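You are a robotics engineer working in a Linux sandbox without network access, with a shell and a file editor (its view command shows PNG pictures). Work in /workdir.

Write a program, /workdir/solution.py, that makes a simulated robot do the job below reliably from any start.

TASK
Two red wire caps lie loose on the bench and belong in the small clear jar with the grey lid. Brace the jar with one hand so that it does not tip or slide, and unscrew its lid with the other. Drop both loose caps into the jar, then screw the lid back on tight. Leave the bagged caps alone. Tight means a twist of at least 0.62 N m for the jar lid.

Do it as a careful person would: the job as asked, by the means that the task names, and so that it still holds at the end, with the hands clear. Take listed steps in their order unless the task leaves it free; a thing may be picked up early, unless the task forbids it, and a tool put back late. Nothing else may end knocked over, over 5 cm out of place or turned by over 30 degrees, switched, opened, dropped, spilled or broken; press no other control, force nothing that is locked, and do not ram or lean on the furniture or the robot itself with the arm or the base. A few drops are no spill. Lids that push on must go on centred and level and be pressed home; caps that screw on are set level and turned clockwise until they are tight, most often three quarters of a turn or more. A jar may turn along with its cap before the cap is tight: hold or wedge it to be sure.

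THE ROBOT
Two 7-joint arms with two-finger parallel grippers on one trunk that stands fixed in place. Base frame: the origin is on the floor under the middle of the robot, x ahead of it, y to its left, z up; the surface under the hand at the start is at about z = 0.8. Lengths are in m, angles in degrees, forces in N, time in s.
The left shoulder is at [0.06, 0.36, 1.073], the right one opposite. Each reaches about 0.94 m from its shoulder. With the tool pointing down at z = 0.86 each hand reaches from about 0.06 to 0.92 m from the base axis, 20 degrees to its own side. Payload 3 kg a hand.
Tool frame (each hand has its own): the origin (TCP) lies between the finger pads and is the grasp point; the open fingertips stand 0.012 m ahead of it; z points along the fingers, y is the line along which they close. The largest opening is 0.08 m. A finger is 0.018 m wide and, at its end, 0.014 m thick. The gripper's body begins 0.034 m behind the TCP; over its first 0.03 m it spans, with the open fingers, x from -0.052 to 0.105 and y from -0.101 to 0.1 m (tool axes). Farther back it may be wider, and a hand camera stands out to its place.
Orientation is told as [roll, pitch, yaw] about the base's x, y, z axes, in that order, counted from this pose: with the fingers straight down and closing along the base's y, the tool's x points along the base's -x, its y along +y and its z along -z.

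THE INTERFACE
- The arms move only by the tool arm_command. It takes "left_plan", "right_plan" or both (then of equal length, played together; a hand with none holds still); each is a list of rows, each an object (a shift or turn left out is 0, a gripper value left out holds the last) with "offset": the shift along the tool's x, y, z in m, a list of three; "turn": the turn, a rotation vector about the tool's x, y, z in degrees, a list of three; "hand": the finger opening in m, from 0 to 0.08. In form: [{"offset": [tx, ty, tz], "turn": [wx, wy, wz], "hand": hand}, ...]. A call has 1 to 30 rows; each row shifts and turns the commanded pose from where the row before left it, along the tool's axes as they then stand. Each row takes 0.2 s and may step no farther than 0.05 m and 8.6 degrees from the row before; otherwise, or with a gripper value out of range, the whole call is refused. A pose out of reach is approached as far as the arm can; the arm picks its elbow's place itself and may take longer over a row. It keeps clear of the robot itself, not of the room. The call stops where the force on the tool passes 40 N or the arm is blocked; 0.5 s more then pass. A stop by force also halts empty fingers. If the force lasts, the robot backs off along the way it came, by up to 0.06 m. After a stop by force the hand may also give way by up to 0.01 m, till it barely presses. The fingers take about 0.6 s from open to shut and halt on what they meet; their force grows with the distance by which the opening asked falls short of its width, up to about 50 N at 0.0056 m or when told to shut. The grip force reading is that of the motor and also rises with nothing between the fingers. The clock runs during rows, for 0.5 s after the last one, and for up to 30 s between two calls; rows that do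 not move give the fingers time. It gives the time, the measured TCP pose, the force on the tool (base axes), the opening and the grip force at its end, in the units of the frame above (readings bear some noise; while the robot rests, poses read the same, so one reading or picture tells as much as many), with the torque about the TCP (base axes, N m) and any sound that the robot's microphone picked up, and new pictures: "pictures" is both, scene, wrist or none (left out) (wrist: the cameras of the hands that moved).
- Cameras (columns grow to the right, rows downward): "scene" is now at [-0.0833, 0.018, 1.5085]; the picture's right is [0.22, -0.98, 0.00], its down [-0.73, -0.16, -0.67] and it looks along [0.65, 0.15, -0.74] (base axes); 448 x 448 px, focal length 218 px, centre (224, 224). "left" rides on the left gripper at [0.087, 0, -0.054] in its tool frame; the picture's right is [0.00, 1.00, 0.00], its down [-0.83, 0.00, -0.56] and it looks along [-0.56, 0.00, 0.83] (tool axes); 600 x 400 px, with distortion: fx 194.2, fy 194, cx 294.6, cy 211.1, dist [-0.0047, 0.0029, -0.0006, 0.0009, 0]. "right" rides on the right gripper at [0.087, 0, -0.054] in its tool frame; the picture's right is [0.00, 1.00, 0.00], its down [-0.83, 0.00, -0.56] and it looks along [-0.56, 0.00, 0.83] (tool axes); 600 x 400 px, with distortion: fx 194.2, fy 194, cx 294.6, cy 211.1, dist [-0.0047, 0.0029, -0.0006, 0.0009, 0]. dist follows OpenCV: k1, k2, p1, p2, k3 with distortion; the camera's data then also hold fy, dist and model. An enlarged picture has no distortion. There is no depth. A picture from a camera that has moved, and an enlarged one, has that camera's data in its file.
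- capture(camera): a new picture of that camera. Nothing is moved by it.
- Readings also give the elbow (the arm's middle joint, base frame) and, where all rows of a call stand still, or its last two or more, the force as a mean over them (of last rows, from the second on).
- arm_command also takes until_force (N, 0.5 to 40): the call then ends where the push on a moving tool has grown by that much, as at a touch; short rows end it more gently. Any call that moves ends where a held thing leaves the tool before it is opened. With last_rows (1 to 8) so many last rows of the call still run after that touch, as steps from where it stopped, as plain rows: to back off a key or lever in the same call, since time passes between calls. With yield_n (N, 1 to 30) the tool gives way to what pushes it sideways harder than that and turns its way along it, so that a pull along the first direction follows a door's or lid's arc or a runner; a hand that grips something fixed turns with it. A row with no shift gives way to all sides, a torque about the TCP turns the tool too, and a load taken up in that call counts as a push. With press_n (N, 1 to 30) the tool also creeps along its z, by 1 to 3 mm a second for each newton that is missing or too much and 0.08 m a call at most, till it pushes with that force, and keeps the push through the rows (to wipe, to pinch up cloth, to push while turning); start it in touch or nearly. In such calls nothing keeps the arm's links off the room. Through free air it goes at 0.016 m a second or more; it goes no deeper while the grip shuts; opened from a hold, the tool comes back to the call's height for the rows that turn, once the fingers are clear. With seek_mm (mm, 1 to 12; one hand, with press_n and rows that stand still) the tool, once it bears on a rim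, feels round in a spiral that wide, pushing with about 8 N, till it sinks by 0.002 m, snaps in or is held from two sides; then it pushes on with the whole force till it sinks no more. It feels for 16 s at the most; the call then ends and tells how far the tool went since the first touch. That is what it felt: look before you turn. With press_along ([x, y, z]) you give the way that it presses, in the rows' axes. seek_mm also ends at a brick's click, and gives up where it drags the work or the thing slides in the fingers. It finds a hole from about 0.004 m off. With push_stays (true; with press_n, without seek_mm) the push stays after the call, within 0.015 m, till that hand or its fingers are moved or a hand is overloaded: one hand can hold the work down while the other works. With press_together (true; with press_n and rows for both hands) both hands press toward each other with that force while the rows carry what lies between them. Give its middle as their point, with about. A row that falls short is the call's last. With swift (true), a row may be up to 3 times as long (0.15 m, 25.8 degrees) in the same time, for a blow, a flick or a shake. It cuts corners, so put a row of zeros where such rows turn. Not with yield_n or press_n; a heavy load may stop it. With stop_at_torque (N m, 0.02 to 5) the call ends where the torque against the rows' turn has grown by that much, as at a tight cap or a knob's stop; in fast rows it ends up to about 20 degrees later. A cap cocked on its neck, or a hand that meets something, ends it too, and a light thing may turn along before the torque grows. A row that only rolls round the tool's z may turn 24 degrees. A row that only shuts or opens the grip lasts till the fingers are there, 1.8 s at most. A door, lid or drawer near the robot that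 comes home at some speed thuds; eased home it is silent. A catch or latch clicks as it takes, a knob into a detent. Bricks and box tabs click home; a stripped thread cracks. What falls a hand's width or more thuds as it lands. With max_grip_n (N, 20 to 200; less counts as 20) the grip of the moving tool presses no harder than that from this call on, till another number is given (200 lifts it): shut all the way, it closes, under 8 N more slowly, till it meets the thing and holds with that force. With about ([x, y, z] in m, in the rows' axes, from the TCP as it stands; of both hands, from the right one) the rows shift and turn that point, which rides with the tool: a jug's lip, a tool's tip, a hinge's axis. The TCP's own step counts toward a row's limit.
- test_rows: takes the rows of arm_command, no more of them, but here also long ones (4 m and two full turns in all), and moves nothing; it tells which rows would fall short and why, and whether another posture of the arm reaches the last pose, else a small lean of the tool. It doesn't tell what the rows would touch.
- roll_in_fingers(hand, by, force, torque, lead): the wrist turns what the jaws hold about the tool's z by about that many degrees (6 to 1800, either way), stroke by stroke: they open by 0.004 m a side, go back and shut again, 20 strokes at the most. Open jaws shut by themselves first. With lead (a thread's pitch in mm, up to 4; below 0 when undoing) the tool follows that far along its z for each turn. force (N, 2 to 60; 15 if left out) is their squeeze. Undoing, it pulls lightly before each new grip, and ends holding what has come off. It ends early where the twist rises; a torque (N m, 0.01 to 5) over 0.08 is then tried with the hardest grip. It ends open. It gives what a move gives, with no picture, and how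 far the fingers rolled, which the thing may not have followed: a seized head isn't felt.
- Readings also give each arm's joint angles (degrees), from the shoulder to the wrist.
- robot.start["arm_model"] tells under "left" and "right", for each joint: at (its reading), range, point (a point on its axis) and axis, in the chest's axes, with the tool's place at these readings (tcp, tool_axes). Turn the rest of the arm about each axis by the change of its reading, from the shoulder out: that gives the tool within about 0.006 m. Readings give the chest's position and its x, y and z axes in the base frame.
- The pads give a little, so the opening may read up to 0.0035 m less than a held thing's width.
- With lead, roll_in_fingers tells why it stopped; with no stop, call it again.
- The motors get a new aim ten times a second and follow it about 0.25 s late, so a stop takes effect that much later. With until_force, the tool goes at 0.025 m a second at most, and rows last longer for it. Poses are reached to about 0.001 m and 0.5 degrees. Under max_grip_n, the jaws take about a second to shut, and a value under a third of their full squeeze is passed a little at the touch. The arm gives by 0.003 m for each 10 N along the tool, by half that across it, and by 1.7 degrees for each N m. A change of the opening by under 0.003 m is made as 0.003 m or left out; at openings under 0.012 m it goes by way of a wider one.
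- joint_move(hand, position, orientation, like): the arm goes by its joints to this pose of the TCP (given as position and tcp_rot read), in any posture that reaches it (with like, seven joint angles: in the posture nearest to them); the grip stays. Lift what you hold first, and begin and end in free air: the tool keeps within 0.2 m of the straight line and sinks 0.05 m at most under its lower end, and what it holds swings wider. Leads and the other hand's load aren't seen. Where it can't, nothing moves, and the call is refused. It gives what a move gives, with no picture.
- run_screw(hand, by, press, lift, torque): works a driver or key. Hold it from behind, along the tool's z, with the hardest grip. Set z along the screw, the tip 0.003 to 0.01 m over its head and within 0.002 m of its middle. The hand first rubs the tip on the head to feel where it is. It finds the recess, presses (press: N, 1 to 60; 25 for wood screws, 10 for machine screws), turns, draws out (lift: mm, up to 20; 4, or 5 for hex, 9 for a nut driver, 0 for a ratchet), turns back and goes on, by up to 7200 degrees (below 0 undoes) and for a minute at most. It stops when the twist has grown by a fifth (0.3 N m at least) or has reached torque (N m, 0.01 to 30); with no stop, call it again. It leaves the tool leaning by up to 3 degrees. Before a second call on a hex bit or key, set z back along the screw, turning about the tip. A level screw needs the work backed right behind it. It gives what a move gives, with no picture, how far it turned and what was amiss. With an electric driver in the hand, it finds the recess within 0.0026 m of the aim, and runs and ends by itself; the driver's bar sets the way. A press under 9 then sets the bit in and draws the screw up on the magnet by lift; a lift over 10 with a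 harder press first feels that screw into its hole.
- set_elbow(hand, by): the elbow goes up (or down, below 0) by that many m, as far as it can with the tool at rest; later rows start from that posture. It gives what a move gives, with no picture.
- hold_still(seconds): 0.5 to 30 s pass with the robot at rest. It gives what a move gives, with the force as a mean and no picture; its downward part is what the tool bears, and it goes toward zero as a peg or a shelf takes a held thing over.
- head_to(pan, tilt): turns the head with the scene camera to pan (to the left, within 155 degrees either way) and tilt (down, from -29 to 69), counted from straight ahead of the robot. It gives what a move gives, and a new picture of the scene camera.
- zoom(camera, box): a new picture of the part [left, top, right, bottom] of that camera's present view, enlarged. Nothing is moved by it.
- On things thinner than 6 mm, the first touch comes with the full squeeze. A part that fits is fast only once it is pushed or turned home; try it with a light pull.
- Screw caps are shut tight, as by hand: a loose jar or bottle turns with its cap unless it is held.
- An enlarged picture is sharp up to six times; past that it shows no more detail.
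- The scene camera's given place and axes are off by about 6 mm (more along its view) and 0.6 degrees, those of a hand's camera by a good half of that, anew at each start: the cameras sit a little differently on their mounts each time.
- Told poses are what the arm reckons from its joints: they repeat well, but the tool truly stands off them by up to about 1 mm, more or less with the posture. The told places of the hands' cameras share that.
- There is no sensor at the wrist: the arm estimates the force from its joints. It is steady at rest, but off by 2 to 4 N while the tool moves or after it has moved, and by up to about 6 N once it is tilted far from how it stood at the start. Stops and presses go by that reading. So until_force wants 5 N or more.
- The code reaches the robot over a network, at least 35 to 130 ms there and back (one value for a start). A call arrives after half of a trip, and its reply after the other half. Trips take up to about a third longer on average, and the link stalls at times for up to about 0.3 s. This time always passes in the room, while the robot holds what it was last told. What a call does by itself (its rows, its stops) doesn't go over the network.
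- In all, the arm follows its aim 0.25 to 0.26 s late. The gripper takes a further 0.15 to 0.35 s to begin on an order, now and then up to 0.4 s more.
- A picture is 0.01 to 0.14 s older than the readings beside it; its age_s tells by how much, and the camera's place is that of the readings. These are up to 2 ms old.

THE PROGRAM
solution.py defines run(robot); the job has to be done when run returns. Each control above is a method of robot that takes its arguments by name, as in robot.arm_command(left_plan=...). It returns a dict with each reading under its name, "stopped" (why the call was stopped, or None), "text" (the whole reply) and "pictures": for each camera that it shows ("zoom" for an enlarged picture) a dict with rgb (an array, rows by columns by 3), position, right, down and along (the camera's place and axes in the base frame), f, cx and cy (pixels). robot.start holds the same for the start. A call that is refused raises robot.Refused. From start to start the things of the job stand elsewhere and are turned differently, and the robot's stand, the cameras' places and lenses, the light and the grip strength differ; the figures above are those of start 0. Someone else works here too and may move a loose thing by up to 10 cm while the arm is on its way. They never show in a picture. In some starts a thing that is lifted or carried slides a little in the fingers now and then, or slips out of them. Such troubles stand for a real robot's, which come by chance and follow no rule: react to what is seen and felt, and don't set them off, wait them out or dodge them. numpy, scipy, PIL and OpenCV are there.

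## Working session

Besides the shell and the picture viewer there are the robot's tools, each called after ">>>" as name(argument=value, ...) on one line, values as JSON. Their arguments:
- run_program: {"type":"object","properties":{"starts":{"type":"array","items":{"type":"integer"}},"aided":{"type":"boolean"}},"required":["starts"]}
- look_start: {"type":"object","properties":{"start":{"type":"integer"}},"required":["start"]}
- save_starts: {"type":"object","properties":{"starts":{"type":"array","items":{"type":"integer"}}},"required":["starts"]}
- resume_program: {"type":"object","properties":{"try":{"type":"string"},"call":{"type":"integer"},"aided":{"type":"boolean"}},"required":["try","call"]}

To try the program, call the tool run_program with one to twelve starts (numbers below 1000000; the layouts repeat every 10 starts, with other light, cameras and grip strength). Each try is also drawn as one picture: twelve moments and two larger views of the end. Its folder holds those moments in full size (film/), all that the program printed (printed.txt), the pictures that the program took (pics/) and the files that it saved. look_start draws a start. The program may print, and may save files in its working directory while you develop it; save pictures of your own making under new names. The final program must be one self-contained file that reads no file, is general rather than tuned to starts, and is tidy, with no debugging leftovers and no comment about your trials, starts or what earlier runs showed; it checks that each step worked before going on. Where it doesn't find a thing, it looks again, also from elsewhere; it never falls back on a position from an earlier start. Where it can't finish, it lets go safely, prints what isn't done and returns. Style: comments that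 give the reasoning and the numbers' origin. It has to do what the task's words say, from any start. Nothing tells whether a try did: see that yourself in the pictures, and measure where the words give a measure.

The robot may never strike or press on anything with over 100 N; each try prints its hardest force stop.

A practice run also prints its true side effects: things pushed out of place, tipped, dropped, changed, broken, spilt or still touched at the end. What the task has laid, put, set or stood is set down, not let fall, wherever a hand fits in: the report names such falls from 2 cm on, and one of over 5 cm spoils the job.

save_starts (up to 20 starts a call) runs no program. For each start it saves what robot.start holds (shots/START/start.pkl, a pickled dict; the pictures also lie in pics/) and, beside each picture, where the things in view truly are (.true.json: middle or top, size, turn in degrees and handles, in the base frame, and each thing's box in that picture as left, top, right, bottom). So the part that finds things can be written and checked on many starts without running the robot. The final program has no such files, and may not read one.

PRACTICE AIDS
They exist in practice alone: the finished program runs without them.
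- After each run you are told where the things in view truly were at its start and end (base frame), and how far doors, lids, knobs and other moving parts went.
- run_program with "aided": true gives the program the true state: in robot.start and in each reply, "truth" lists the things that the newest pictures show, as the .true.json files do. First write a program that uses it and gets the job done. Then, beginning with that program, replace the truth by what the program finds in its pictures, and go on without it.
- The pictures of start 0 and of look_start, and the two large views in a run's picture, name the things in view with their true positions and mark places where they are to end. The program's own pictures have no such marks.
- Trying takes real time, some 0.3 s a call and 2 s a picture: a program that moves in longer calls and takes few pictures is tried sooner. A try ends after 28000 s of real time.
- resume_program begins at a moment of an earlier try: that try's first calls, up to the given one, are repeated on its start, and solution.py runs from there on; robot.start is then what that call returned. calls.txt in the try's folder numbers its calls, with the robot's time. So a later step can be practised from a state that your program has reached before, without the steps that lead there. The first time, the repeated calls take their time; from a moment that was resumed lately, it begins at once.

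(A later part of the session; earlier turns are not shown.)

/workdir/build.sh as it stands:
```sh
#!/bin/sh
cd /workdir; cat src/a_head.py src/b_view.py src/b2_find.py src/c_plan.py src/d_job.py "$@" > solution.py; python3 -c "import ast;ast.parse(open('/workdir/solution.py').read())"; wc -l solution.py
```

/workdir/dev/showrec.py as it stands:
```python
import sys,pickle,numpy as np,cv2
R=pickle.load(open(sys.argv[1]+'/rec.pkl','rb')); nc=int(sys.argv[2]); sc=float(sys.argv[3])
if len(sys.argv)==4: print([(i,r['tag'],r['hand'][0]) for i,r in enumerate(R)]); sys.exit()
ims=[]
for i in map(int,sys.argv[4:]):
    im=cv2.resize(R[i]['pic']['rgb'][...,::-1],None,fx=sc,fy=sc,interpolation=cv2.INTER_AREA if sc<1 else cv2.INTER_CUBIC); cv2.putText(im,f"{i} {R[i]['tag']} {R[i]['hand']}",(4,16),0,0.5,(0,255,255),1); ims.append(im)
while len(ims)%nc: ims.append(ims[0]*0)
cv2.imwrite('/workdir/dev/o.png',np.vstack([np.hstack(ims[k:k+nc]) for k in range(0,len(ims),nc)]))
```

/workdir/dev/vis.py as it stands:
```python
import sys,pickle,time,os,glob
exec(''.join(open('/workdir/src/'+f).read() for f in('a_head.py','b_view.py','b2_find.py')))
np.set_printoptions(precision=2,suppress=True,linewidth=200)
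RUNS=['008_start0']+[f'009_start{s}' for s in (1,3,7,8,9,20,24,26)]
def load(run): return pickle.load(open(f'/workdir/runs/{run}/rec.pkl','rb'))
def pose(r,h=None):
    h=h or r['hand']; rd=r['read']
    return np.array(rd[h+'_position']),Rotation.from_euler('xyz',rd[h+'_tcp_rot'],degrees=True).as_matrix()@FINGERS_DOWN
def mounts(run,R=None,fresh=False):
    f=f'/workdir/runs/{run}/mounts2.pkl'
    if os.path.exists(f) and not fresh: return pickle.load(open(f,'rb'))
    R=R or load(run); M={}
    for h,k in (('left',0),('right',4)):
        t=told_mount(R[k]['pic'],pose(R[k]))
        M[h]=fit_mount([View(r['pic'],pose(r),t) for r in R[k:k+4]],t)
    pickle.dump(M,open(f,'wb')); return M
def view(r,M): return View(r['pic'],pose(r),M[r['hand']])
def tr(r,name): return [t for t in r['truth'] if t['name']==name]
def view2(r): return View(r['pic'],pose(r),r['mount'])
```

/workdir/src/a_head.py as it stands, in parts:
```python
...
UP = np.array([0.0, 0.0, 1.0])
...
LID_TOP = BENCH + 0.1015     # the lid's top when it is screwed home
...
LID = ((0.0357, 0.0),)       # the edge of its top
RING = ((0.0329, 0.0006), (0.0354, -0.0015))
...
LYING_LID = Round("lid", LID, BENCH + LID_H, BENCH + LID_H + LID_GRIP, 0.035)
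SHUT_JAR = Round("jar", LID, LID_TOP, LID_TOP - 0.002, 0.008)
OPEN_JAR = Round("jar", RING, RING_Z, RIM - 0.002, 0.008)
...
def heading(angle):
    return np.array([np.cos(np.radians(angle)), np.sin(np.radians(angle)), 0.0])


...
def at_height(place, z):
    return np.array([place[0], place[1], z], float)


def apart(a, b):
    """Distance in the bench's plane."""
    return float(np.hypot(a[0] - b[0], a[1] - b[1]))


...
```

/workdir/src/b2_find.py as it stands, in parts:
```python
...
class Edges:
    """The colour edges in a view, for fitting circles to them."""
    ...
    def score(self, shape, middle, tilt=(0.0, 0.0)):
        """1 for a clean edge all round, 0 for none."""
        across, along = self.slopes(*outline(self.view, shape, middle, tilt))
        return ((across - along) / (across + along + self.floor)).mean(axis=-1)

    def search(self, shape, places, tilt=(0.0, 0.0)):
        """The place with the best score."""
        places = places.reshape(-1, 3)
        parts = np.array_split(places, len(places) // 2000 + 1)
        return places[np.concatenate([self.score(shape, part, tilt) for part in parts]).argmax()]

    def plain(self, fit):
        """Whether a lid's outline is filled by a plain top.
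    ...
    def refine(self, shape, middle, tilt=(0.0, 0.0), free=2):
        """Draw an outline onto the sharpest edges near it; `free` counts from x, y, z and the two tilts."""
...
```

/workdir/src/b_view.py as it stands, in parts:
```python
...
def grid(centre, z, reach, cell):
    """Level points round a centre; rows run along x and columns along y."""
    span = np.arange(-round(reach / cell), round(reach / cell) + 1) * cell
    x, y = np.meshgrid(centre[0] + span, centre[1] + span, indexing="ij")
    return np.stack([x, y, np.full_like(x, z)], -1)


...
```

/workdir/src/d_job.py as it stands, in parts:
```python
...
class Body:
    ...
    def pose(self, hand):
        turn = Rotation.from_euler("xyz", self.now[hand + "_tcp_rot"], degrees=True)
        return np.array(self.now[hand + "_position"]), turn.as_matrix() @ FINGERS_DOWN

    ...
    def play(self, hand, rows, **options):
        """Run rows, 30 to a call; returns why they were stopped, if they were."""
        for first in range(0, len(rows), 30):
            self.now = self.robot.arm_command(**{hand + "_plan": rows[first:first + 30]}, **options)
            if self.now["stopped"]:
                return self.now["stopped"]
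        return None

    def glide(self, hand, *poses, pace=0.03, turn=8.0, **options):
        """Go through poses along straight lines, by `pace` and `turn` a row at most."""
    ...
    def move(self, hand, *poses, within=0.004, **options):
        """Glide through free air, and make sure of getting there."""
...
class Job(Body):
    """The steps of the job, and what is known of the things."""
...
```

```bash
cd /workdir && for s in 104 105 108 118 103; do echo "--- $s"; grep UB runs/012_start$s/log.txt | cut -c12-200; done; python3 dev/showrec.py runs/012_start115 3 0.75 41 42 43 44 45 60
```

```text
--- 104
 UB before ([0.464, 0.013, 0.849], 99.0, 0) [0.4648 0.023  0.8579] 0.0686 [-0.9, 2.8, -2.2] [-2.6, 33.7, 21.0, 131.9, 95.5, 73.6, 14.8]
 UB released ([0.464, 0.013, 0.849], 99.0, 0) [0.4648 0.0231 0.8579] 0.0799 [-1.0, 2.5, -2.2] [-2.6, 33.7, 21.0, 132.0, 95.5, 73.6, 14.8]
 UB out ([0.464, 0.013, 0.849], 99.0, 0) [0.4714 0.0978 0.8585] 0.0799 [-0.6, 2.0, -2.8] [-8.2, 31.8, 16.2, 134.2, 87.2, 78.9, 15.4]
 UB before ([0.464, 0.013, 0.849], 99.0, 0) [0.4647 0.0181 0.8581] 0.0686 [-0.3, 2.5, -2.0] [-7.9, 35.6, 26.8, 131.5, 94.1, 70.5, 14.2]
 UB released ([0.464, 0.013, 0.849], 99.0, 0) [0.4647 0.0181 0.858 ] 0.0799 [-0.3, 2.4, -2.1] [-7.9, 35.6, 26.8, 131.5, 94.1, 70.5, 14.2]
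 UB out ([0.464, 0.013, 0.849], 99.0, 0) [0.4722 0.0928 0.8584] 0.0799 [-1.4, 2.9, -3.7] [-13.5, 33.3, 22.1, 133.9, 86.0, 76.1, 15.3]
--- 105
 UB before ([0.558, -0.05, 0.849], 88.0, 0) [ 0.558  -0.0552  0.8575] 0.0707 [1.9, -3.2, 0.7] [-9.5, 39.2, 23.3, 122.2, 95.3, 69.6, 18.9]
 UB released ([0.558, -0.05, 0.849], 88.0, 0) [ 0.558  -0.0553  0.8576] 0.0799 [1.8, -3.2, 0.7] [-9.5, 39.2, 23.3, 122.2, 95.3, 69.6, 18.9]
 UB out ([0.558, -0.05, 0.849], 88.0, 0) [ 0.5547 -0.1305  0.858 ] 0.0799 [2.6, -1.4, -0.7] [-15.1, 36.7, 19.3, 125.4, 88.5, 75.2, 19.5]
 UB before ([0.558, -0.051, 0.849], 88.0, 1) [ 0.5579 -0.0562  0.8587] 0.0707 [2.2, -2.7, 0.1] [-10.0, 39.2, 23.6, 122.3, 95.0, 69.6, 18.8]
 UB released ([0.561, -0.053, 0.849], 90.0, 0) [ 0.558  -0.0563  0.8586] 0.0799 [2.1, -2.2, -0.7] [-10.0, 39.1, 23.6, 122.3, 95.0, 69.6, 18.8]
 UB out ([0.561, -0.053, 0.849], 90.0, 0) [ 0.5542 -0.1316  0.8589] 0.0799 [2.2, -1.6, -0.2] [-15.6, 36.7, 19.6, 125.4, 88.2, 75.3, 19.4]
--- 108
 UB before ([0.699, 0.016, 0.851], -95.0, 0) [0.6983 0.0092 0.8596] 0.0709 [-3.0, -2.6, -1.7] [-2.0, 56.0, 24.0, 90.0, 90.3, 62.5, 33.5]
 UB released ([0.699, 0.016, 0.849], -95.0, 0) [0.6983 0.0092 0.8597] 0.08 [-3.0, -2.4, -1.1] [-2.0, 55.9, 24.0, 90.0, 90.3, 62.5, 33.5]
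 UB out ([0.699, 0.016, 0.849], -95.0, 0) [ 0.6931 -0.066   0.8599] 0.08 [-3.4, 0.5, -2.0] [-8.3, 52.3, 21.9, 96.1, 87.1, 68.1, 32.6]
 UB before ([0.699, 0.016, 0.85], -95.0, 1) [0.6985 0.0102 0.8589] 0.0706 [-3.0, -0.8, 0.4] [-1.7, 56.2, 23.8, 89.7, 90.1, 62.8, 34.1]
 UB released ([0.695, 0.013, 0.849], -96.0, 0) [0.6985 0.01   0.8588] 0.08 [-3.2, -0.5, -0.2] [-1.7, 56.2, 23.8, 89.7, 90.1, 62.8, 34.1]
 UB out ([0.695, 0.012, 0.849], -95.0, 0) [ 0.6936 -0.0654  0.8591] 0.08 [-3.8, 0.3, 0.1] [-8.1, 52.6, 21.7, 95.7, 86.9, 68.4, 33.1]
--- 118
 UB before ([0.698, 0.015, 0.85], -96.0, 1) [0.6973 0.0083 0.8588] 0.0707 [2.7, -1.6, 3.2] [-1.8, 55.8, 23.7, 90.3, 90.3, 62.6, 33.9]
 UB released ([0.702, 0.012, 0.849], -93.0, 0) [0.6973 0.0082 0.8586] 0.0799 [2.4, -1.6, 2.2] [-1.9, 55.8, 23.7, 90.3, 90.4, 62.6, 33.8]
 UB out ([0.702, 0.011, 0.849], -93.0, 0) [ 0.6915 -0.0669  0.859 ] 0.0799 [2.1, 1.5, 4.2] [-8.2, 52.1, 21.6, 96.4, 87.1, 68.2, 32.9]
 UB before ([0.702, 0.012, 0.849], -93.0, 0) [0.701  0.0057 0.8581] 0.0707 [3.2, 2.1, 1.2] [-1.5, 55.7, 23.0, 90.0, 90.8, 62.6, 34.0]
 UB released ([0.702, 0.011, 0.849], -93.0, 0) [0.7011 0.0055 0.8581] 0.0799 [3.1, 2.0, 1.2] [-1.5, 55.7, 23.0, 90.0, 90.8, 62.6, 34.0]
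 UB out ([0.702, 0.011, 0.849], -93.0, 0) [ 0.6955 -0.0701  0.8578] 0.0799 [2.1, 2.1, 2.1] [-7.8, 52.2, 20.8, 95.9, 87.5, 68.3, 33.0]
--- 103
 UB before ([0.529, -0.042, 0.849], -158.0, 0) [ 0.5291 -0.0497  0.8581] 0.0698 [2.1, -1.7, 0.9] [-9.9, 37.4, 24.4, 126.0, 94.8, 69.9, 17.2]
 UB released ([0.529, -0.042, 0.849], -159.0, 0) [ 0.5291 -0.0497  0.858 ] 0.0799 [2.1, -1.9, 1.0] [-9.9, 37.5, 24.4, 126.0, 94.8, 69.9, 17.1]
 UB out ([0.529, -0.042, 0.849], -159.0, 0) [ 0.528  -0.1247  0.8586] 0.0799 [1.3, 1.1, -0.1] [-15.5, 35.0, 20.2, 128.9, 87.5, 75.5, 17.9]
 UB before ([0.529, -0.04, 0.849], -163.0, 0) [ 0.529  -0.0483  0.858 ] 0.0688 [1.7, -0.6, 1.6] [-9.6, 37.4, 24.2, 126.0, 95.1, 69.9, 16.9]
 UB released ([0.529, -0.04, 0.849], -163.0, 0) [ 0.5291 -0.0484  0.858 ] 0.0799 [2.0, -0.1, 0.6] [-9.6, 37.4, 24.2, 126.0, 95.1, 69.9, 16.9]
 UB out ([0.529, -0.04, 0.849], -163.0, 0) [ 0.5281 -0.1238  0.8581] 0.0799 [1.3, 0.8, -0.6] [-15.2, 35.1, 19.9, 128.9, 87.8, 75.6, 17.6]
```

View /workdir/dev/o.png

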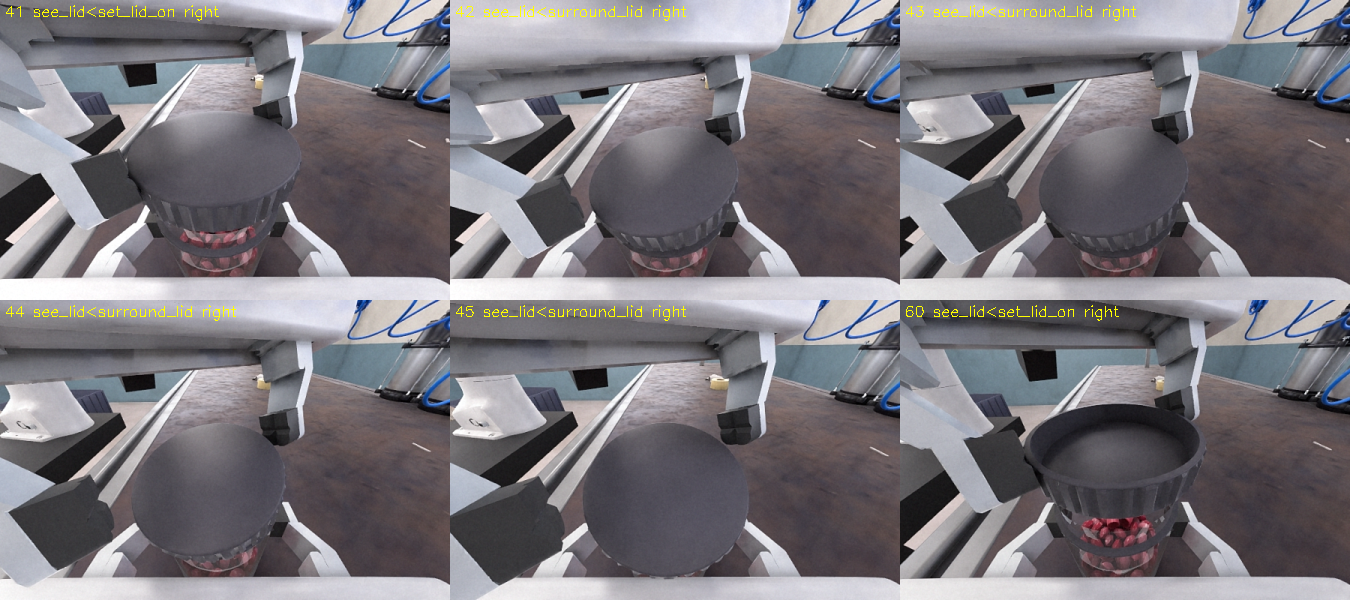

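```bash
cd /workdir && grep -nE " 27[3-9]\.[0-9] s" runs/012_start102/calls.txt; python3 - <<'EOF'
import pickle
R=pickle.load(open('/workdir/runs/012_start102/rec.pkl','rb'))
M={r['hand']:r['mount'].tolist() for r in R}; print(M)
open('/workdir/dev/m102.txt','w').write(repr(M))
EOF
grep plan_hold runs/012_start102/log.txt | tail -1
cat > dev/e6.py <<'EOF'

np.set_printoptions(precision=4,suppress=True,linewidth=200)
def run(robot):
    j=Job(robot); j.mounts={h:np.array(m) for h,m in MOUNTS.items()}
    j.hold=HOLD; j.braced=True; hand=j.hold.turner; j.trails[hand]=[]
    out=[]
    def T(tag):
        r=robot.capture(camera=j.hold.brace); t={t['name']:t for t in r['truth']}
        l,ja=t.get('jar lid'),t.get('plastic jar')
        out.append(f"{tag} tcp {((j.pose(hand)[0]-p0)*1000).round(1)} z {j.pose(hand)[0][2]:.4f} F {j.now[hand+'_force']} T {j.now[hand+'_wrist_torque']} lid {l and (l['centre'],l['tilt'])} jar {ja and (ja['centre'],ja['tilt'])} t {j.now['time_s']}")
    p0,R0=j.pose(hand); p0=p0+[0,0.001,0]
    T('start')
    for k,(d,a) in enumerate([(0,0),(2,0),(2,90),(2,180),(2,270),(3.5,45),(3.5,135),(3.5,225),(3.5,315)]):
        p=p0+d*0.001*heading(a)
        j.move(hand,(p,R0),within=0.0008,pace=0.004)
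        s=j.glide(hand,(at_height(p,0.904),R0),pace=0.002,until_force=6)
        T(f'== {d} {a} touch {bool(s)}')
        if j.pose(hand)[0][2]>0.910:
            j.play(hand,[{}]*2,press_n=8,seek_mm=5,press_along=(j.pose(hand)[1].T@-UP).tolist())
            T('  seek'); out.append('    '+str(j.now['stopped'])[:300])
            if k<3: out.append(j.now['text'][:600])
        j.glide(hand,(at_height(j.pose(hand)[0],p0[2]),j.pose(hand)[1]),pace=0.003,until_force=10)
    T('end')
    open('log.txt','w').write('\n'.join(out))
EOF
(echo "MOUNTS=$(cat dev/m102.txt)"; echo "HOLD=$(grep plan_hold runs/012_start102/log.txt | tail -1 | grep -o 'Hold(.*)')") > dev/ctx102.py; cat dev/ctx102.py; ./build.sh dev/ctx102.py dev/e6.py
```

```text
180:180 273.9 s arm_command
181:181 274.1 s capture
182:182 275.8 s arm_command
183:183 275.9 s capture
184:184 276.9 s arm_command
185:185 279.0 s arm_command
{'left': [0.08592842095560406, 0.001104184101251454, -0.054096403439518805, -0.4680466532337758, -0.46032399005988894, 1.526051811222446], 'right': [0.08530879329587664, -0.003093550378252148, -0.04807160307198065, -0.4667745486088876, -0.4641260278751142, 1.5237666327363986]}
[  63.9] #13 plan_hold [0.756  0.0788] Hold(brace='right', yaw=97.22761444453025, near=38.0, far=30.0) 0.1s
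MOUNTS={'left': [0.08592842095560406, 0.001104184101251454, -0.054096403439518805, -0.4680466532337758, -0.46032399005988894, 1.526051811222446], 'right': [0.08530879329587664, -0.003093550378252148, -0.04807160307198065, -0.4667745486088876, -0.4641260278751142, 1.5237666327363986]}
HOLD=Hold(brace='right', yaw=97.22761444453025, near=38.0, far=30.0)
1364 solution.py
```

>>> resume_program(try="012_start102", call=184, aided=true)

```text
start 102: the program ran to its end; ended at 392 s after 59 calls; force stops 0; side effects: cap jar was pushed out of place; cap jar is still touched; cap jar/cap is still touched; picture: runs/013_start102/film.png
truly, at the start (base frame, m): plastic jar middle [0.857, -0.044, 0.849], turned -34.0 degrees; wire cap middle [0.641, 0.358, 0.811], turned 179.0 degrees; wire cap middle [0.719, -0.038, 0.811], turned 44.0 degrees; cord hank middle [1.004, 0.165, 1.267], turned 90.0 degrees; cord hank middle [1.01, 0.273, 1.276], turned 90.0 degrees
truly, at the end (base frame, m): plastic jar middle [0.757, 0.08, 0.849], turned -37.0 degrees; wire cap middle [0.754, 0.072, 0.832], turned 155.0 degrees; wire cap middle [0.77, 0.067, 0.832], turned 36.0 degrees; jar lid middle [0.757, 0.081, 0.912], turned -51.0 degrees; sleeve snip middle [0.989, 0.161, 0.801], turned 87.0 degrees; pump cord middle [1.102, 0.176, 0.969]; pump cord middle [1.09, -0.109, 0.968]; pump cord middle [1.128, -0.006, 1.025]; cord hank middle [1.005, 0.055, 1.273], turned 90.0 degrees; cord hank middle [1.004, 0.165, 1.267], turned 90.0 degrees; pump cord middle [1.122, 0.264, 1.027]; cord hank middle [1.004, -0.051, 1.27], turned 90.0 degrees
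```

```bash
cd /workdir; cut -c1-260 runs/013_start102/log.txt | grep -vE "^(left_|right_|chest|head|time_s)"
```

```text
start tcp [ 0. -1.  0.] z 0.9204 F [1.9, 0.6, -2.3] T [-0.2, 0.03, 0.06] lid ([0.758, 0.078, 0.911], 0) jar ([0.757, 0.079, 0.849], 0) t 276.9
== 0 0 touch True tcp [ -0.1   0.  -13.8] z 0.9066 F [-1.0, 1.3, -1.8] T [-0.12, -0.01, 0.16] lid ([0.757, 0.079, 0.898], 0) jar ([0.757, 0.079, 0.849], 0) t 280.6
== 2 0 touch True tcp [ 2.1 -0.2 -6.4] z 0.9140 F [0.5, 1.2, -2.0] T [-0.21, 0.02, 0.09] lid ([0.76, 0.079, 0.905], 0) jar ([0.757, 0.079, 0.849], 0) t 286.1
  seek tcp [ -0.7  -1.3 -13.5] z 0.9069 F [1.9, 0.6, -0.2] T [-0.1, 0.36, -0.01] lid ([0.757, 0.078, 0.898], 0) jar ([0.757, 0.078, 0.849], 0) t 290.6
    stopped in row 2 (left hand): it sank and bears again, or is held from two sides; the commanded pose is now the measured one
== 2 90 touch True tcp [ 0.3  1.8 -6.2] z 0.9142 F [0.8, 1.0, -3.8] T [-0.19, 0.0, 0.15] lid ([0.758, 0.081, 0.905], 0) jar ([0.758, 0.078, 0.849], 0) t 295.3
  seek tcp [ -1.5  -1.1 -13.7] z 0.9067 F [0.8, 1.0, -1.5] T [-0.31, -0.14, 0.14] lid ([0.757, 0.078, 0.898], 0) jar ([0.757, 0.078, 0.849], 0) t 305.0
    stopped in row 2 (left hand): it sank and bears again, or is held from two sides; the commanded pose is now the measured one
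== 2 180 touch True tcp [-1.9  0.1 -7.3] z 0.9131 F [-0.3, 1.4, -2.0] T [-0.25, -0.06, 0.23] lid ([0.756, 0.078, 0.904], 1) jar ([0.757, 0.078, 0.849], 0) t 309.8
  seek tcp [  1.8  -1.6 -13.7] z 0.9067 F [-9.2, -0.2, 6.9] T [-0.14, 0.09, 0.09] lid ([0.76, 0.077, 0.898], 1) jar ([0.76, 0.076, 0.849], 1) t 327.7
    None
== 2 270 touch True tcp [ 0.3 -2.4 -6.5] z 0.9139 F [1.4, 1.6, -2.0] T [-0.4, 0.15, 0.07] lid ([0.759, 0.076, 0.905], 0) jar ([0.757, 0.078, 0.849], 0) t 333.6
  seek tcp [ -0.2  -0.5 -13.4] z 0.9070 F [-0.4, 1.0, -2.9] T [-0.19, -0.14, 0.15] lid ([0.758, 0.078, 0.898], 1) jar ([0.757, 0.078, 0.849], 1) t 339.7
    stopped in row 2 (left hand): it sank and bears again, or is held from two sides; the commanded pose is now the measured one
== 3.5 45 touch True tcp [ 2.4  2.3 -5.9] z 0.9145 F [0.4, 3.2, -1.4] T [-0.35, 0.11, -0.03] lid ([0.761, 0.081, 0.905], 1) jar ([0.757, 0.078, 0.849], 1) t 344.3
  seek tcp [ -0.9   1.  -13.5] z 0.9069 F [-0.1, 0.8, 0.3] T [-0.06, -0.01, -0.07] lid ([0.757, 0.079, 0.898], 1) jar ([0.757, 0.079, 0.849], 1) t 351.8
    stopped in row 2 (left hand): it sank and bears again, or is held from two sides; the commanded pose is now the measured one
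== 3.5 135 touch True tcp [-2.2  2.8 -5.9] z 0.9145 F [0.5, 1.9, -1.2] T [-0.19, 0.06, -0.14] lid ([0.756, 0.081, 0.905], 0) jar ([0.757, 0.079, 0.849], 1) t 358.2
  seek tcp [ -0.6   2.2 -13.3] z 0.9071 F [1.5, -0.2, -2.8] T [0.04, 0.14, 0.16] lid ([0.758, 0.081, 0.898], 1) jar ([0.757, 0.08, 0.849], 1) t 363.9
    stopped in row 2 (left hand): it sank and bears again, or is held from two sides; the commanded pose is now the measured one
== 3.5 225 touch True tcp [-2.9 -2.7 -5.8] z 0.9146 F [1.0, 1.5, -1.8] T [-0.26, 0.0, -0.05] lid ([0.755, 0.076, 0.905], 1) jar ([0.757, 0.08, 0.849], 1) t 368.6
  seek tcp [ -0.9   1.8 -13.2] z 0.9072 F [1.1, 1.1, -0.8] T [-0.22, -0.12, -0.04] lid ([0.757, 0.08, 0.898], 1) jar ([0.757, 0.08, 0.849], 1) t 374.4
    stopped in row 2 (left hand): it sank and bears again, or is held from two sides; the commanded pose is now the measured one
== 3.5 315 touch True tcp [ 2.3 -2.  -6. ] z 0.9144 F [1.3, -0.2, -0.2] T [0.06, 0.07, -0.05] lid ([0.761, 0.076, 0.905], 1) jar ([0.757, 0.08, 0.849], 1) t 380.1
  seek tcp [ -0.8   3.1 -13.3] z 0.9071 F [1.7, 0.5, -0.8] T [-0.33, 0.15, -0.06] lid ([0.757, 0.081, 0.898], 1) jar ([0.757, 0.081, 0.849], 1) t 390.0
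    stopped in row 2 (left hand): it sank and bears again, or is held from two sides; the commanded pose is now the measured one
end tcp [-0.9  2.8  0.5] z 0.9209 F [2.3, 0.7, -2.2] T [-0.24, 0.18, 0.0] lid ([0.757, 0.081, 0.912], 1) jar ([0.757, 0.08, 0.849], 1) t 391.8
```

```bash
cd /workdir && cat > dev/v20.py <<'EOF'
exec(open('/workdir/dev/vis.py').read())
from collections import defaultdict
S=defaultdict(list)
RR=sorted(os.path.basename(p) for p in glob.glob('/workdir/runs/01[12]_*'))
for run in RR:
    R=load(run); row=[]
    for i,r in enumerate(R):
        tag=r['tag']
        if not(tag.startswith('locate') or tag.startswith('fetch_cap')): continue
        if run.endswith('115') and i>45: break
        J,L=tr(r,'plastic jar'),tr(r,'jar lid'); p,Rm=pose(r)
        lying='pick_up' in tag and r['open'] and L and apart(L[0]['centre'],p)<.03
        th=LYING_LID if lying else OPEN_JAR if r['open'] else SHUT_JAR
        t=(L if th.shape==LID else J)
        if not t: continue
        c=at_height(t[0]['centre'],th.z); v=view2(r); e=Edges(v); d=np.linalg.norm(c-v.position)
        g=c+[.003,-.002,0]; cell=1.5*d/v.lens[0,0]
        t0=time.process_time()
        f2=e.refine(th.shape,e.search(th.shape,grid(g,th.z,.02,cell)))
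        f3=e.refine(th.shape,e.search(th.shape,np.array([grid(g,th.z+dz,.02,cell) for dz in(-.002,0,.002)])),free=3)
        k=tag[7:]+(str(round(apart(p,c),2) if 'brace' in tag else round(p[2]-th.grip,2)))+('ring' if th.shape==RING else 'lying' if lying else 'lid')
        S[k].append([f2.score,apart(f2.middle,c)*1e3,f3.score,apart(f3.middle,c)*1e3,(f3.middle[2]-th.z)*1e3,time.process_time()-t0])
        if 'brace' in tag and apart(p,c)<.015: row.append((k[-4:],((f3.middle-c)*1e3).round(1).tolist()))
    print(run,row)
for k,a in sorted(S.items()):
    a=np.array(a); print(f"{k:26s} n {len(a):2d} 2dof sc {a[:,0].min():.2f} err {a[:,1].mean():.1f}/{a[:,1].max():.1f} | 3dof sc {a[:,2].min():.2f} err {a[:,3].mean():.1f}/{a[:,3].max():.1f} dz {a[:,4].mean():.1f} [{a[:,4].min():.1f},{a[:,4].max():.1f}] {a[:,5].max():.1f}s")
EOF
python3 dev/v20.py
```

```text
011_start0 [('1lid', [0.0, -0.4, -0.3]), ('ring', [-0.5, 0.1, -0.3])]
011_start2 [('1lid', [-0.5, 1.0, -0.5]), ('ring', [-0.2, 0.7, -0.1])]
011_start5 [('1lid', [0.3, -0.1, -0.5]), ('ring', [0.5, -0.3, -0.5])]
012_start101 [('1lid', [-0.6, -0.5, -0.9]), ('ring', [-1.1, -0.9, -0.7])]
012_start102 [('1lid', [-0.6, 0.8, -1.5]), ('ring', [0.0, 0.4, -1.5])]
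012_start103 [('1lid', [-0.1, 0.4, -0.7]), ('ring', [-0.6, 0.3, -0.1])]
012_start104 [('1lid', [0.0, -0.7, -0.6]), ('ring', [0.2, 0.0, -0.3])]
012_start105 [('0lid', [1.0, -0.1, 0.2]), ('ring', [0.5, -0.5, 0.5])]
012_start106 [('1lid', [-0.6, -0.8, -0.1]), ('ring', [-0.6, -0.7, 0.1])]
012_start107 [('1lid', [-0.8, 0.7, -0.3]), ('ring', [0.2, 0.6, -0.2])]
012_start108 [('1lid', [0.3, 0.4, -0.5]), ('ring', [0.4, 0.6, -0.4])]
012_start109 [('1lid', [-0.1, 0.2, 0.1]), ('ring', [0.1, 0.4, -0.1])]
012_start110 [('1lid', [-1.0, 0.0, -0.6]), ('ring', [-0.5, 0.2, -0.6])]
012_start115 [('1lid', [0.3, 0.3, -1.2]), ('ring', [0.1, 0.0, -1.0])]
012_start118 [('1lid', [-0.0, 1.0, -0.6]), ('ring', [-0.5, 1.3, -0.5])]
ap<g0.07ring               n 30 2dof sc 0.72 err 0.8/1.6 | 3dof sc 0.73 err 0.6/1.5 dz -0.6 [-1.7,0.3] 0.1s
brace0.01lid               n 14 2dof sc 0.45 err 0.8/2.1 | 3dof sc 0.73 err 0.7/1.1 dz -0.6 [-1.5,0.1] 0.2s
brace0.01ring              n 15 2dof sc 0.79 err 0.7/1.5 | 3dof sc 0.82 err 0.7/1.4 dz -0.4 [-1.5,0.5] 0.2s
brace0.04lid               n 15 2dof sc 0.52 err 1.1/3.1 | 3dof sc 0.68 err 0.8/1.6 dz -0.6 [-2.3,0.4] 0.1s
brace0.04ring              n 14 2dof sc 0.76 err 0.7/1.2 | 3dof sc 0.75 err 0.8/1.5 dz -0.5 [-1.6,0.4] 0.1s
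brace0.05ring              n  1 2dof sc 0.80 err 0.9/0.9 | 3dof sc 0.82 err 1.2/1.2 dz -1.7 [-1.7,-1.7] 0.1s
brace0.06lid               n  4 2dof sc 0.76 err 0.7/1.2 | 3dof sc 0.78 err 1.1/1.8 dz -0.5 [-0.9,-0.1] 0.1s
brace0.06ring              n  3 2dof sc 0.77 err 0.4/0.9 | 3dof sc 0.79 err 0.9/1.2 dz -0.2 [-0.7,0.4] 0.1s
brace0.07lid               n 12 2dof sc 0.50 err 1.4/2.5 | 3dof sc 0.70 err 1.1/1.9 dz -0.8 [-2.2,0.0] 0.1s
brace0.07ring              n 12 2dof sc 0.67 err 1.3/4.8 | 3dof sc 0.72 err 1.0/2.5 dz -0.9 [-2.6,0.1] 0.1s
brace0.08lid               n 10 2dof sc 0.82 err 0.7/1.5 | 3dof sc 0.82 err 1.0/1.6 dz -0.5 [-2.3,0.2] 0.1s
brace0.08ring              n  6 2dof sc 0.69 err 0.9/1.4 | 3dof sc 0.69 err 1.0/1.4 dz -0.0 [-0.8,1.4] 0.1s
brace0.09lid               n  6 2dof sc 0.76 err 0.8/1.9 | 3dof sc 0.80 err 0.7/1.3 dz -0.6 [-1.6,-0.2] 0.0s
brace0.09ring              n  9 2dof sc 0.68 err 0.9/2.5 | 3dof sc 0.72 err 1.0/1.9 dz -0.4 [-2.2,1.5] 0.1s
brace0.0lid                n  1 2dof sc 0.85 err 1.1/1.1 | 3dof sc 0.82 err 1.0/1.0 dz 0.2 [0.2,0.2] 0.2s
pick_up0.04lid             n  3 2dof sc 0.66 err 0.5/0.7 | 3dof sc 0.66 err 0.7/0.9 dz 0.6 [-0.4,1.2] 0.1s
pick_up0.04lying           n 15 2dof sc 0.89 err 0.7/1.5 | 3dof sc 0.91 err 1.0/2.1 dz 0.5 [-0.4,1.2] 0.1s
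pick_up0.08lid             n  3 2dof sc 0.92 err 0.6/0.7 | 3dof sc 0.92 err 0.7/0.9 dz 0.8 [0.2,1.3] 0.0s
pick_up0.08lying           n 15 2dof sc 0.94 err 0.7/1.4 | 3dof sc 0.94 err 0.9/2.1 dz 0.6 [-0.3,1.2] 0.0s
```

```bash
cd /workdir && cat > dev/v21.py <<'EOF'
exec(open('/workdir/dev/vis.py').read())
RR=sorted(os.path.basename(p) for p in glob.glob('/workdir/runs/01[12]_*'))
rows=[]
for run in RR:
    R=load(run)
    for i,r in enumerate(R):
        if not r['tag'].startswith('see_lid'): continue
        if run.endswith('115') and i>45: break
        L=tr(r,'jar lid'); J=tr(r,'plastic jar')
        if not L: continue
        v=view2(r); e=Edges(v); c=np.array(L[0]['centre'])+[0,0,.00675]
        g=at_height(J[0]['centre'],LID_TOP+.001) if 'set_lid_on' not in r['tag'] else c+[.001,-.001,.001]
        P=np.array([grid(g,g[2]+dz,.004,.001) for dz in np.arange(-.004,.0041,.001)])
        f3=e.refine(LID,e.search(LID,P),free=3); f5=e.refine(LID,f3.middle,free=5)
        if L[0]['tilt']>1.5:
            t0=time.process_time(); soft=Edges(v,2.0); C=[]
            P=np.array([grid(g,g[2]+dz,.018,.002) for dz in np.arange(-.002,.0141,.002)])
            for tilt in np.radians(list(product(range(-24,25,6),repeat=2))):
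                m=soft.search(LID,P,tilt); C.append((soft.score(LID,m,tilt),m,tilt))
            C.sort(key=lambda c:-c[0]); F=[]
            for s,m,tilt in C[:6]:
                ro=soft.refine(LID,m,tilt,free=5); f=e.refine(LID,ro.middle,ro.tilt,free=5); F.append(f)
            print(run,i,'tilt',L[0]['tilt'],f'f3 {f3.score:.2f} f5 {f5.score:.2f} {f5.slant:.1f}',[(round(f.score,2),round(f.slant),e.plain(f).item()) for f in F],((max(F,key=lambda f:f.score).middle-c)*1e3).round(1),f'{time.process_time()-t0:.1f}s')
        else: rows.append(['set_lid_on' in r['tag'],f3.score,f5.score,f5.score-f3.score,f5.slant,apart(f3.middle,c)*1e3,apart(f5.middle,c)*1e3,(f3.middle[2]-c[2])*1e3,e.plain(f3)])
a=np.array(rows,float)
for k in (0,1):
    b=a[a[:,0]==k][:,1:]; print(k,len(b),'f3 f5 diff slant e3 e5 dz plain'); print(np.percentile(b,[0,5,50,95,100],axis=0))
EOF
python3 dev/v21.py
```

```text
011_start2 44 tilt 2 f3 0.41 f5 0.69 1.9 [(0.99, 204, False), (0.44, 18, False), (0.33, 12, False), (0.56, 19, False), (0.52, 10, False), (0.51, 17, False)] [-3545.8  2787.3 -1582. ] 2.4s
012_start102 51 tilt 21 f3 0.25 f5 0.31 1.9 [(0.61, 25, True), (0.32, 34, True), (0.68, 21, True), (0.76, 22, True), (0.41, 29, True), (0.4, 18, True)] [-2.5  2.3 -1.8] 2.1s
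012_start102 52 tilt 21 f3 0.32 f5 0.29 2.6 [(0.71, 36, False), (0.65, 32, False), (0.59, 26, False), (0.48, 24, False), (0.36, 26, False), (0.66, 26, False)] [ -2.6  32.  -16.2] 2.1s
012_start102 53 tilt 21 f3 0.23 f5 0.27 0.4 [(0.96, 21, True), (0.96, 21, True), (0.64, 21, False), (0.43, 30, False), (0.55, 24, True), (0.14, 1255, False)] [-2.6  2.8 -2. ] 2.5s
012_start102 54 tilt 21 f3 0.28 f5 0.32 5.0 [(0.93, 21, True), (0.54, 25, False), (0.71, 21, True), (0.66, 161, False), (0.59, 22, False), (0.93, 21, True)] [-2.6  3.6 -1.9] 2.1s
012_start102 55 tilt 21 f3 0.37 f5 0.40 4.2 [(0.51, 33, False), (0.62, 32, False), (0.59, 27, False), (0.69, 23, False), (0.45, 29, False), (0.3, 25, False)] [-2.8  3.8 -2.9] 1.9s
012_start102 56 tilt 21 f3 0.28 f5 0.27 0.7 [(0.96, 21, True), (0.96, 21, True), (0.61, 22, False), (0.57, 24, True), (0.76, 30, False), (0.97, 29, False)] [-150.7  687.  -357.3] 1.9s
012_start102 57 tilt 21 f3 0.20 f5 0.30 1.1 [(0.93, 21, True), (0.93, 21, True), (0.08, 110, False), (0.59, 22, False), (0.29, 26, False), (0.93, 21, True)] [-2.4  3.6 -2. ] 1.8s
012_start102 58 tilt 21 f3 0.22 f5 0.22 0.2 [(0.96, 22, True), (0.62, 22, False), (0.96, 22, True), (0.54, 24, True), (0.74, 31, False), (0.44, 30, False)] [-2.6  2.6 -1.9] 1.8s
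012_start102 59 tilt 21 f3 0.27 f5 0.32 2.8 [(0.93, 21, True), (0.4, 25, False), (0.71, 21, True), (0.59, 22, False), (0.58, 28, False), (0.29, 28, False)] [-2.6  3.8 -2. ] 2.0s
012_start102 60 tilt 21 f3 0.26 f5 0.17 1.8 [(0.96, 22, True), (0.6, 22, False), (0.96, 22, True), (0.57, 24, True), (0.7, 31, False), (0.61, 29, False)] [-2.7  2.7 -1.9] 1.9s
012_start110 51 tilt 7 f3 0.43 f5 0.70 6.4 [(0.54, 9, True), (0.53, 10, True), (0.61, 7, True), (0.55, 10, True), (0.62, 7, True), (0.51, 6, True)] [-0.3  0.8 -0.5] 2.0s
012_start110 52 tilt 7 f3 0.43 f5 0.70 6.5 [(0.52, 9, True), (0.7, 6, True), (0.67, 11, True), (0.32, 22, False), (0.46, 10, True), (0.7, 6, True)] [-0.3  0.6 -0.4] 1.9s
012_start110 53 tilt 7 f3 0.32 f5 0.32 1.4 [(0.34, 13, False), (0.22, 16, False), (0.39, 18, False), (0.63, 7, True), (0.35, 22, False), (0.42, 6, True)] [-1.4 -0.7 -0.8] 2.2s
012_start115 42 tilt 9 f3 0.31 f5 0.42 5.6 [(0.5, 24, True), (0.32, 29, False), (0.53, 27, False), (0.64, 9, True), (0.64, 9, True), (0.51, 9, True)] [-0.1 -0.4 -1.6] 2.1s
012_start115 43 tilt 9 f3 0.33 f5 0.41 6.5 [(0.91, 2012, False), (0.36, 20, False), (0.21, 29699, False), (0.51, 26, True), (0.55, 10, True), (0.56, 10, True)] [ 24781.1  75115.3 -30306.2] 2.6s
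012_start115 44 tilt 15 f3 0.24 f5 0.20 2.2 [(0.55, 16, True), (0.68, 15, True), (0.22, 28, True), (0.46, 21, True), (0.38, 17, True), (0.37, 29, True)] [-0.5 -1.5 -1.5] 2.2s
012_start115 45 tilt 17 f3 0.29 f5 0.51 4.9 [(0.78, 17, True), (0.78, 17, True), (0.78, 17, True), (0.78, 17, True), (0.78, 17, True), (0.78, 17, True)] [ 1.1 -2.  -1.8] 1.8s
0 152 f3 f5 diff slant e3 e5 dz plain
[[ 0.46  0.46 -0.14  0.02  0.06  0.02 -1.88  1.  ]
 [ 0.52  0.52 -0.07  0.1   0.12  0.1  -1.42  1.  ]
 [ 0.66  0.66 -0.    0.51  0.54  0.6  -0.48  1.  ]
 [ 0.81  0.81  0.05  1.23  1.33  1.49  0.35  1.  ]
 [ 0.92  0.93  0.1   2.81  1.84  2.18  0.97  1.  ]]
1 32 f3 f5 diff slant e3 e5 dz plain
[[ 0.54  0.51 -0.06  0.04  0.18  0.18 -2.06  1.  ]
 [ 0.56  0.56 -0.04  0.08  0.28  0.24 -1.07  1.  ]
 [ 0.64  0.65  0.    0.45  0.92  0.77 -0.38  1.  ]
 [ 0.71  0.74  0.05  1.53  1.55  1.54  0.44  1.  ]
 [ 0.77  0.75  0.11  2.55  1.7   1.89  0.51  1.  ]]
```

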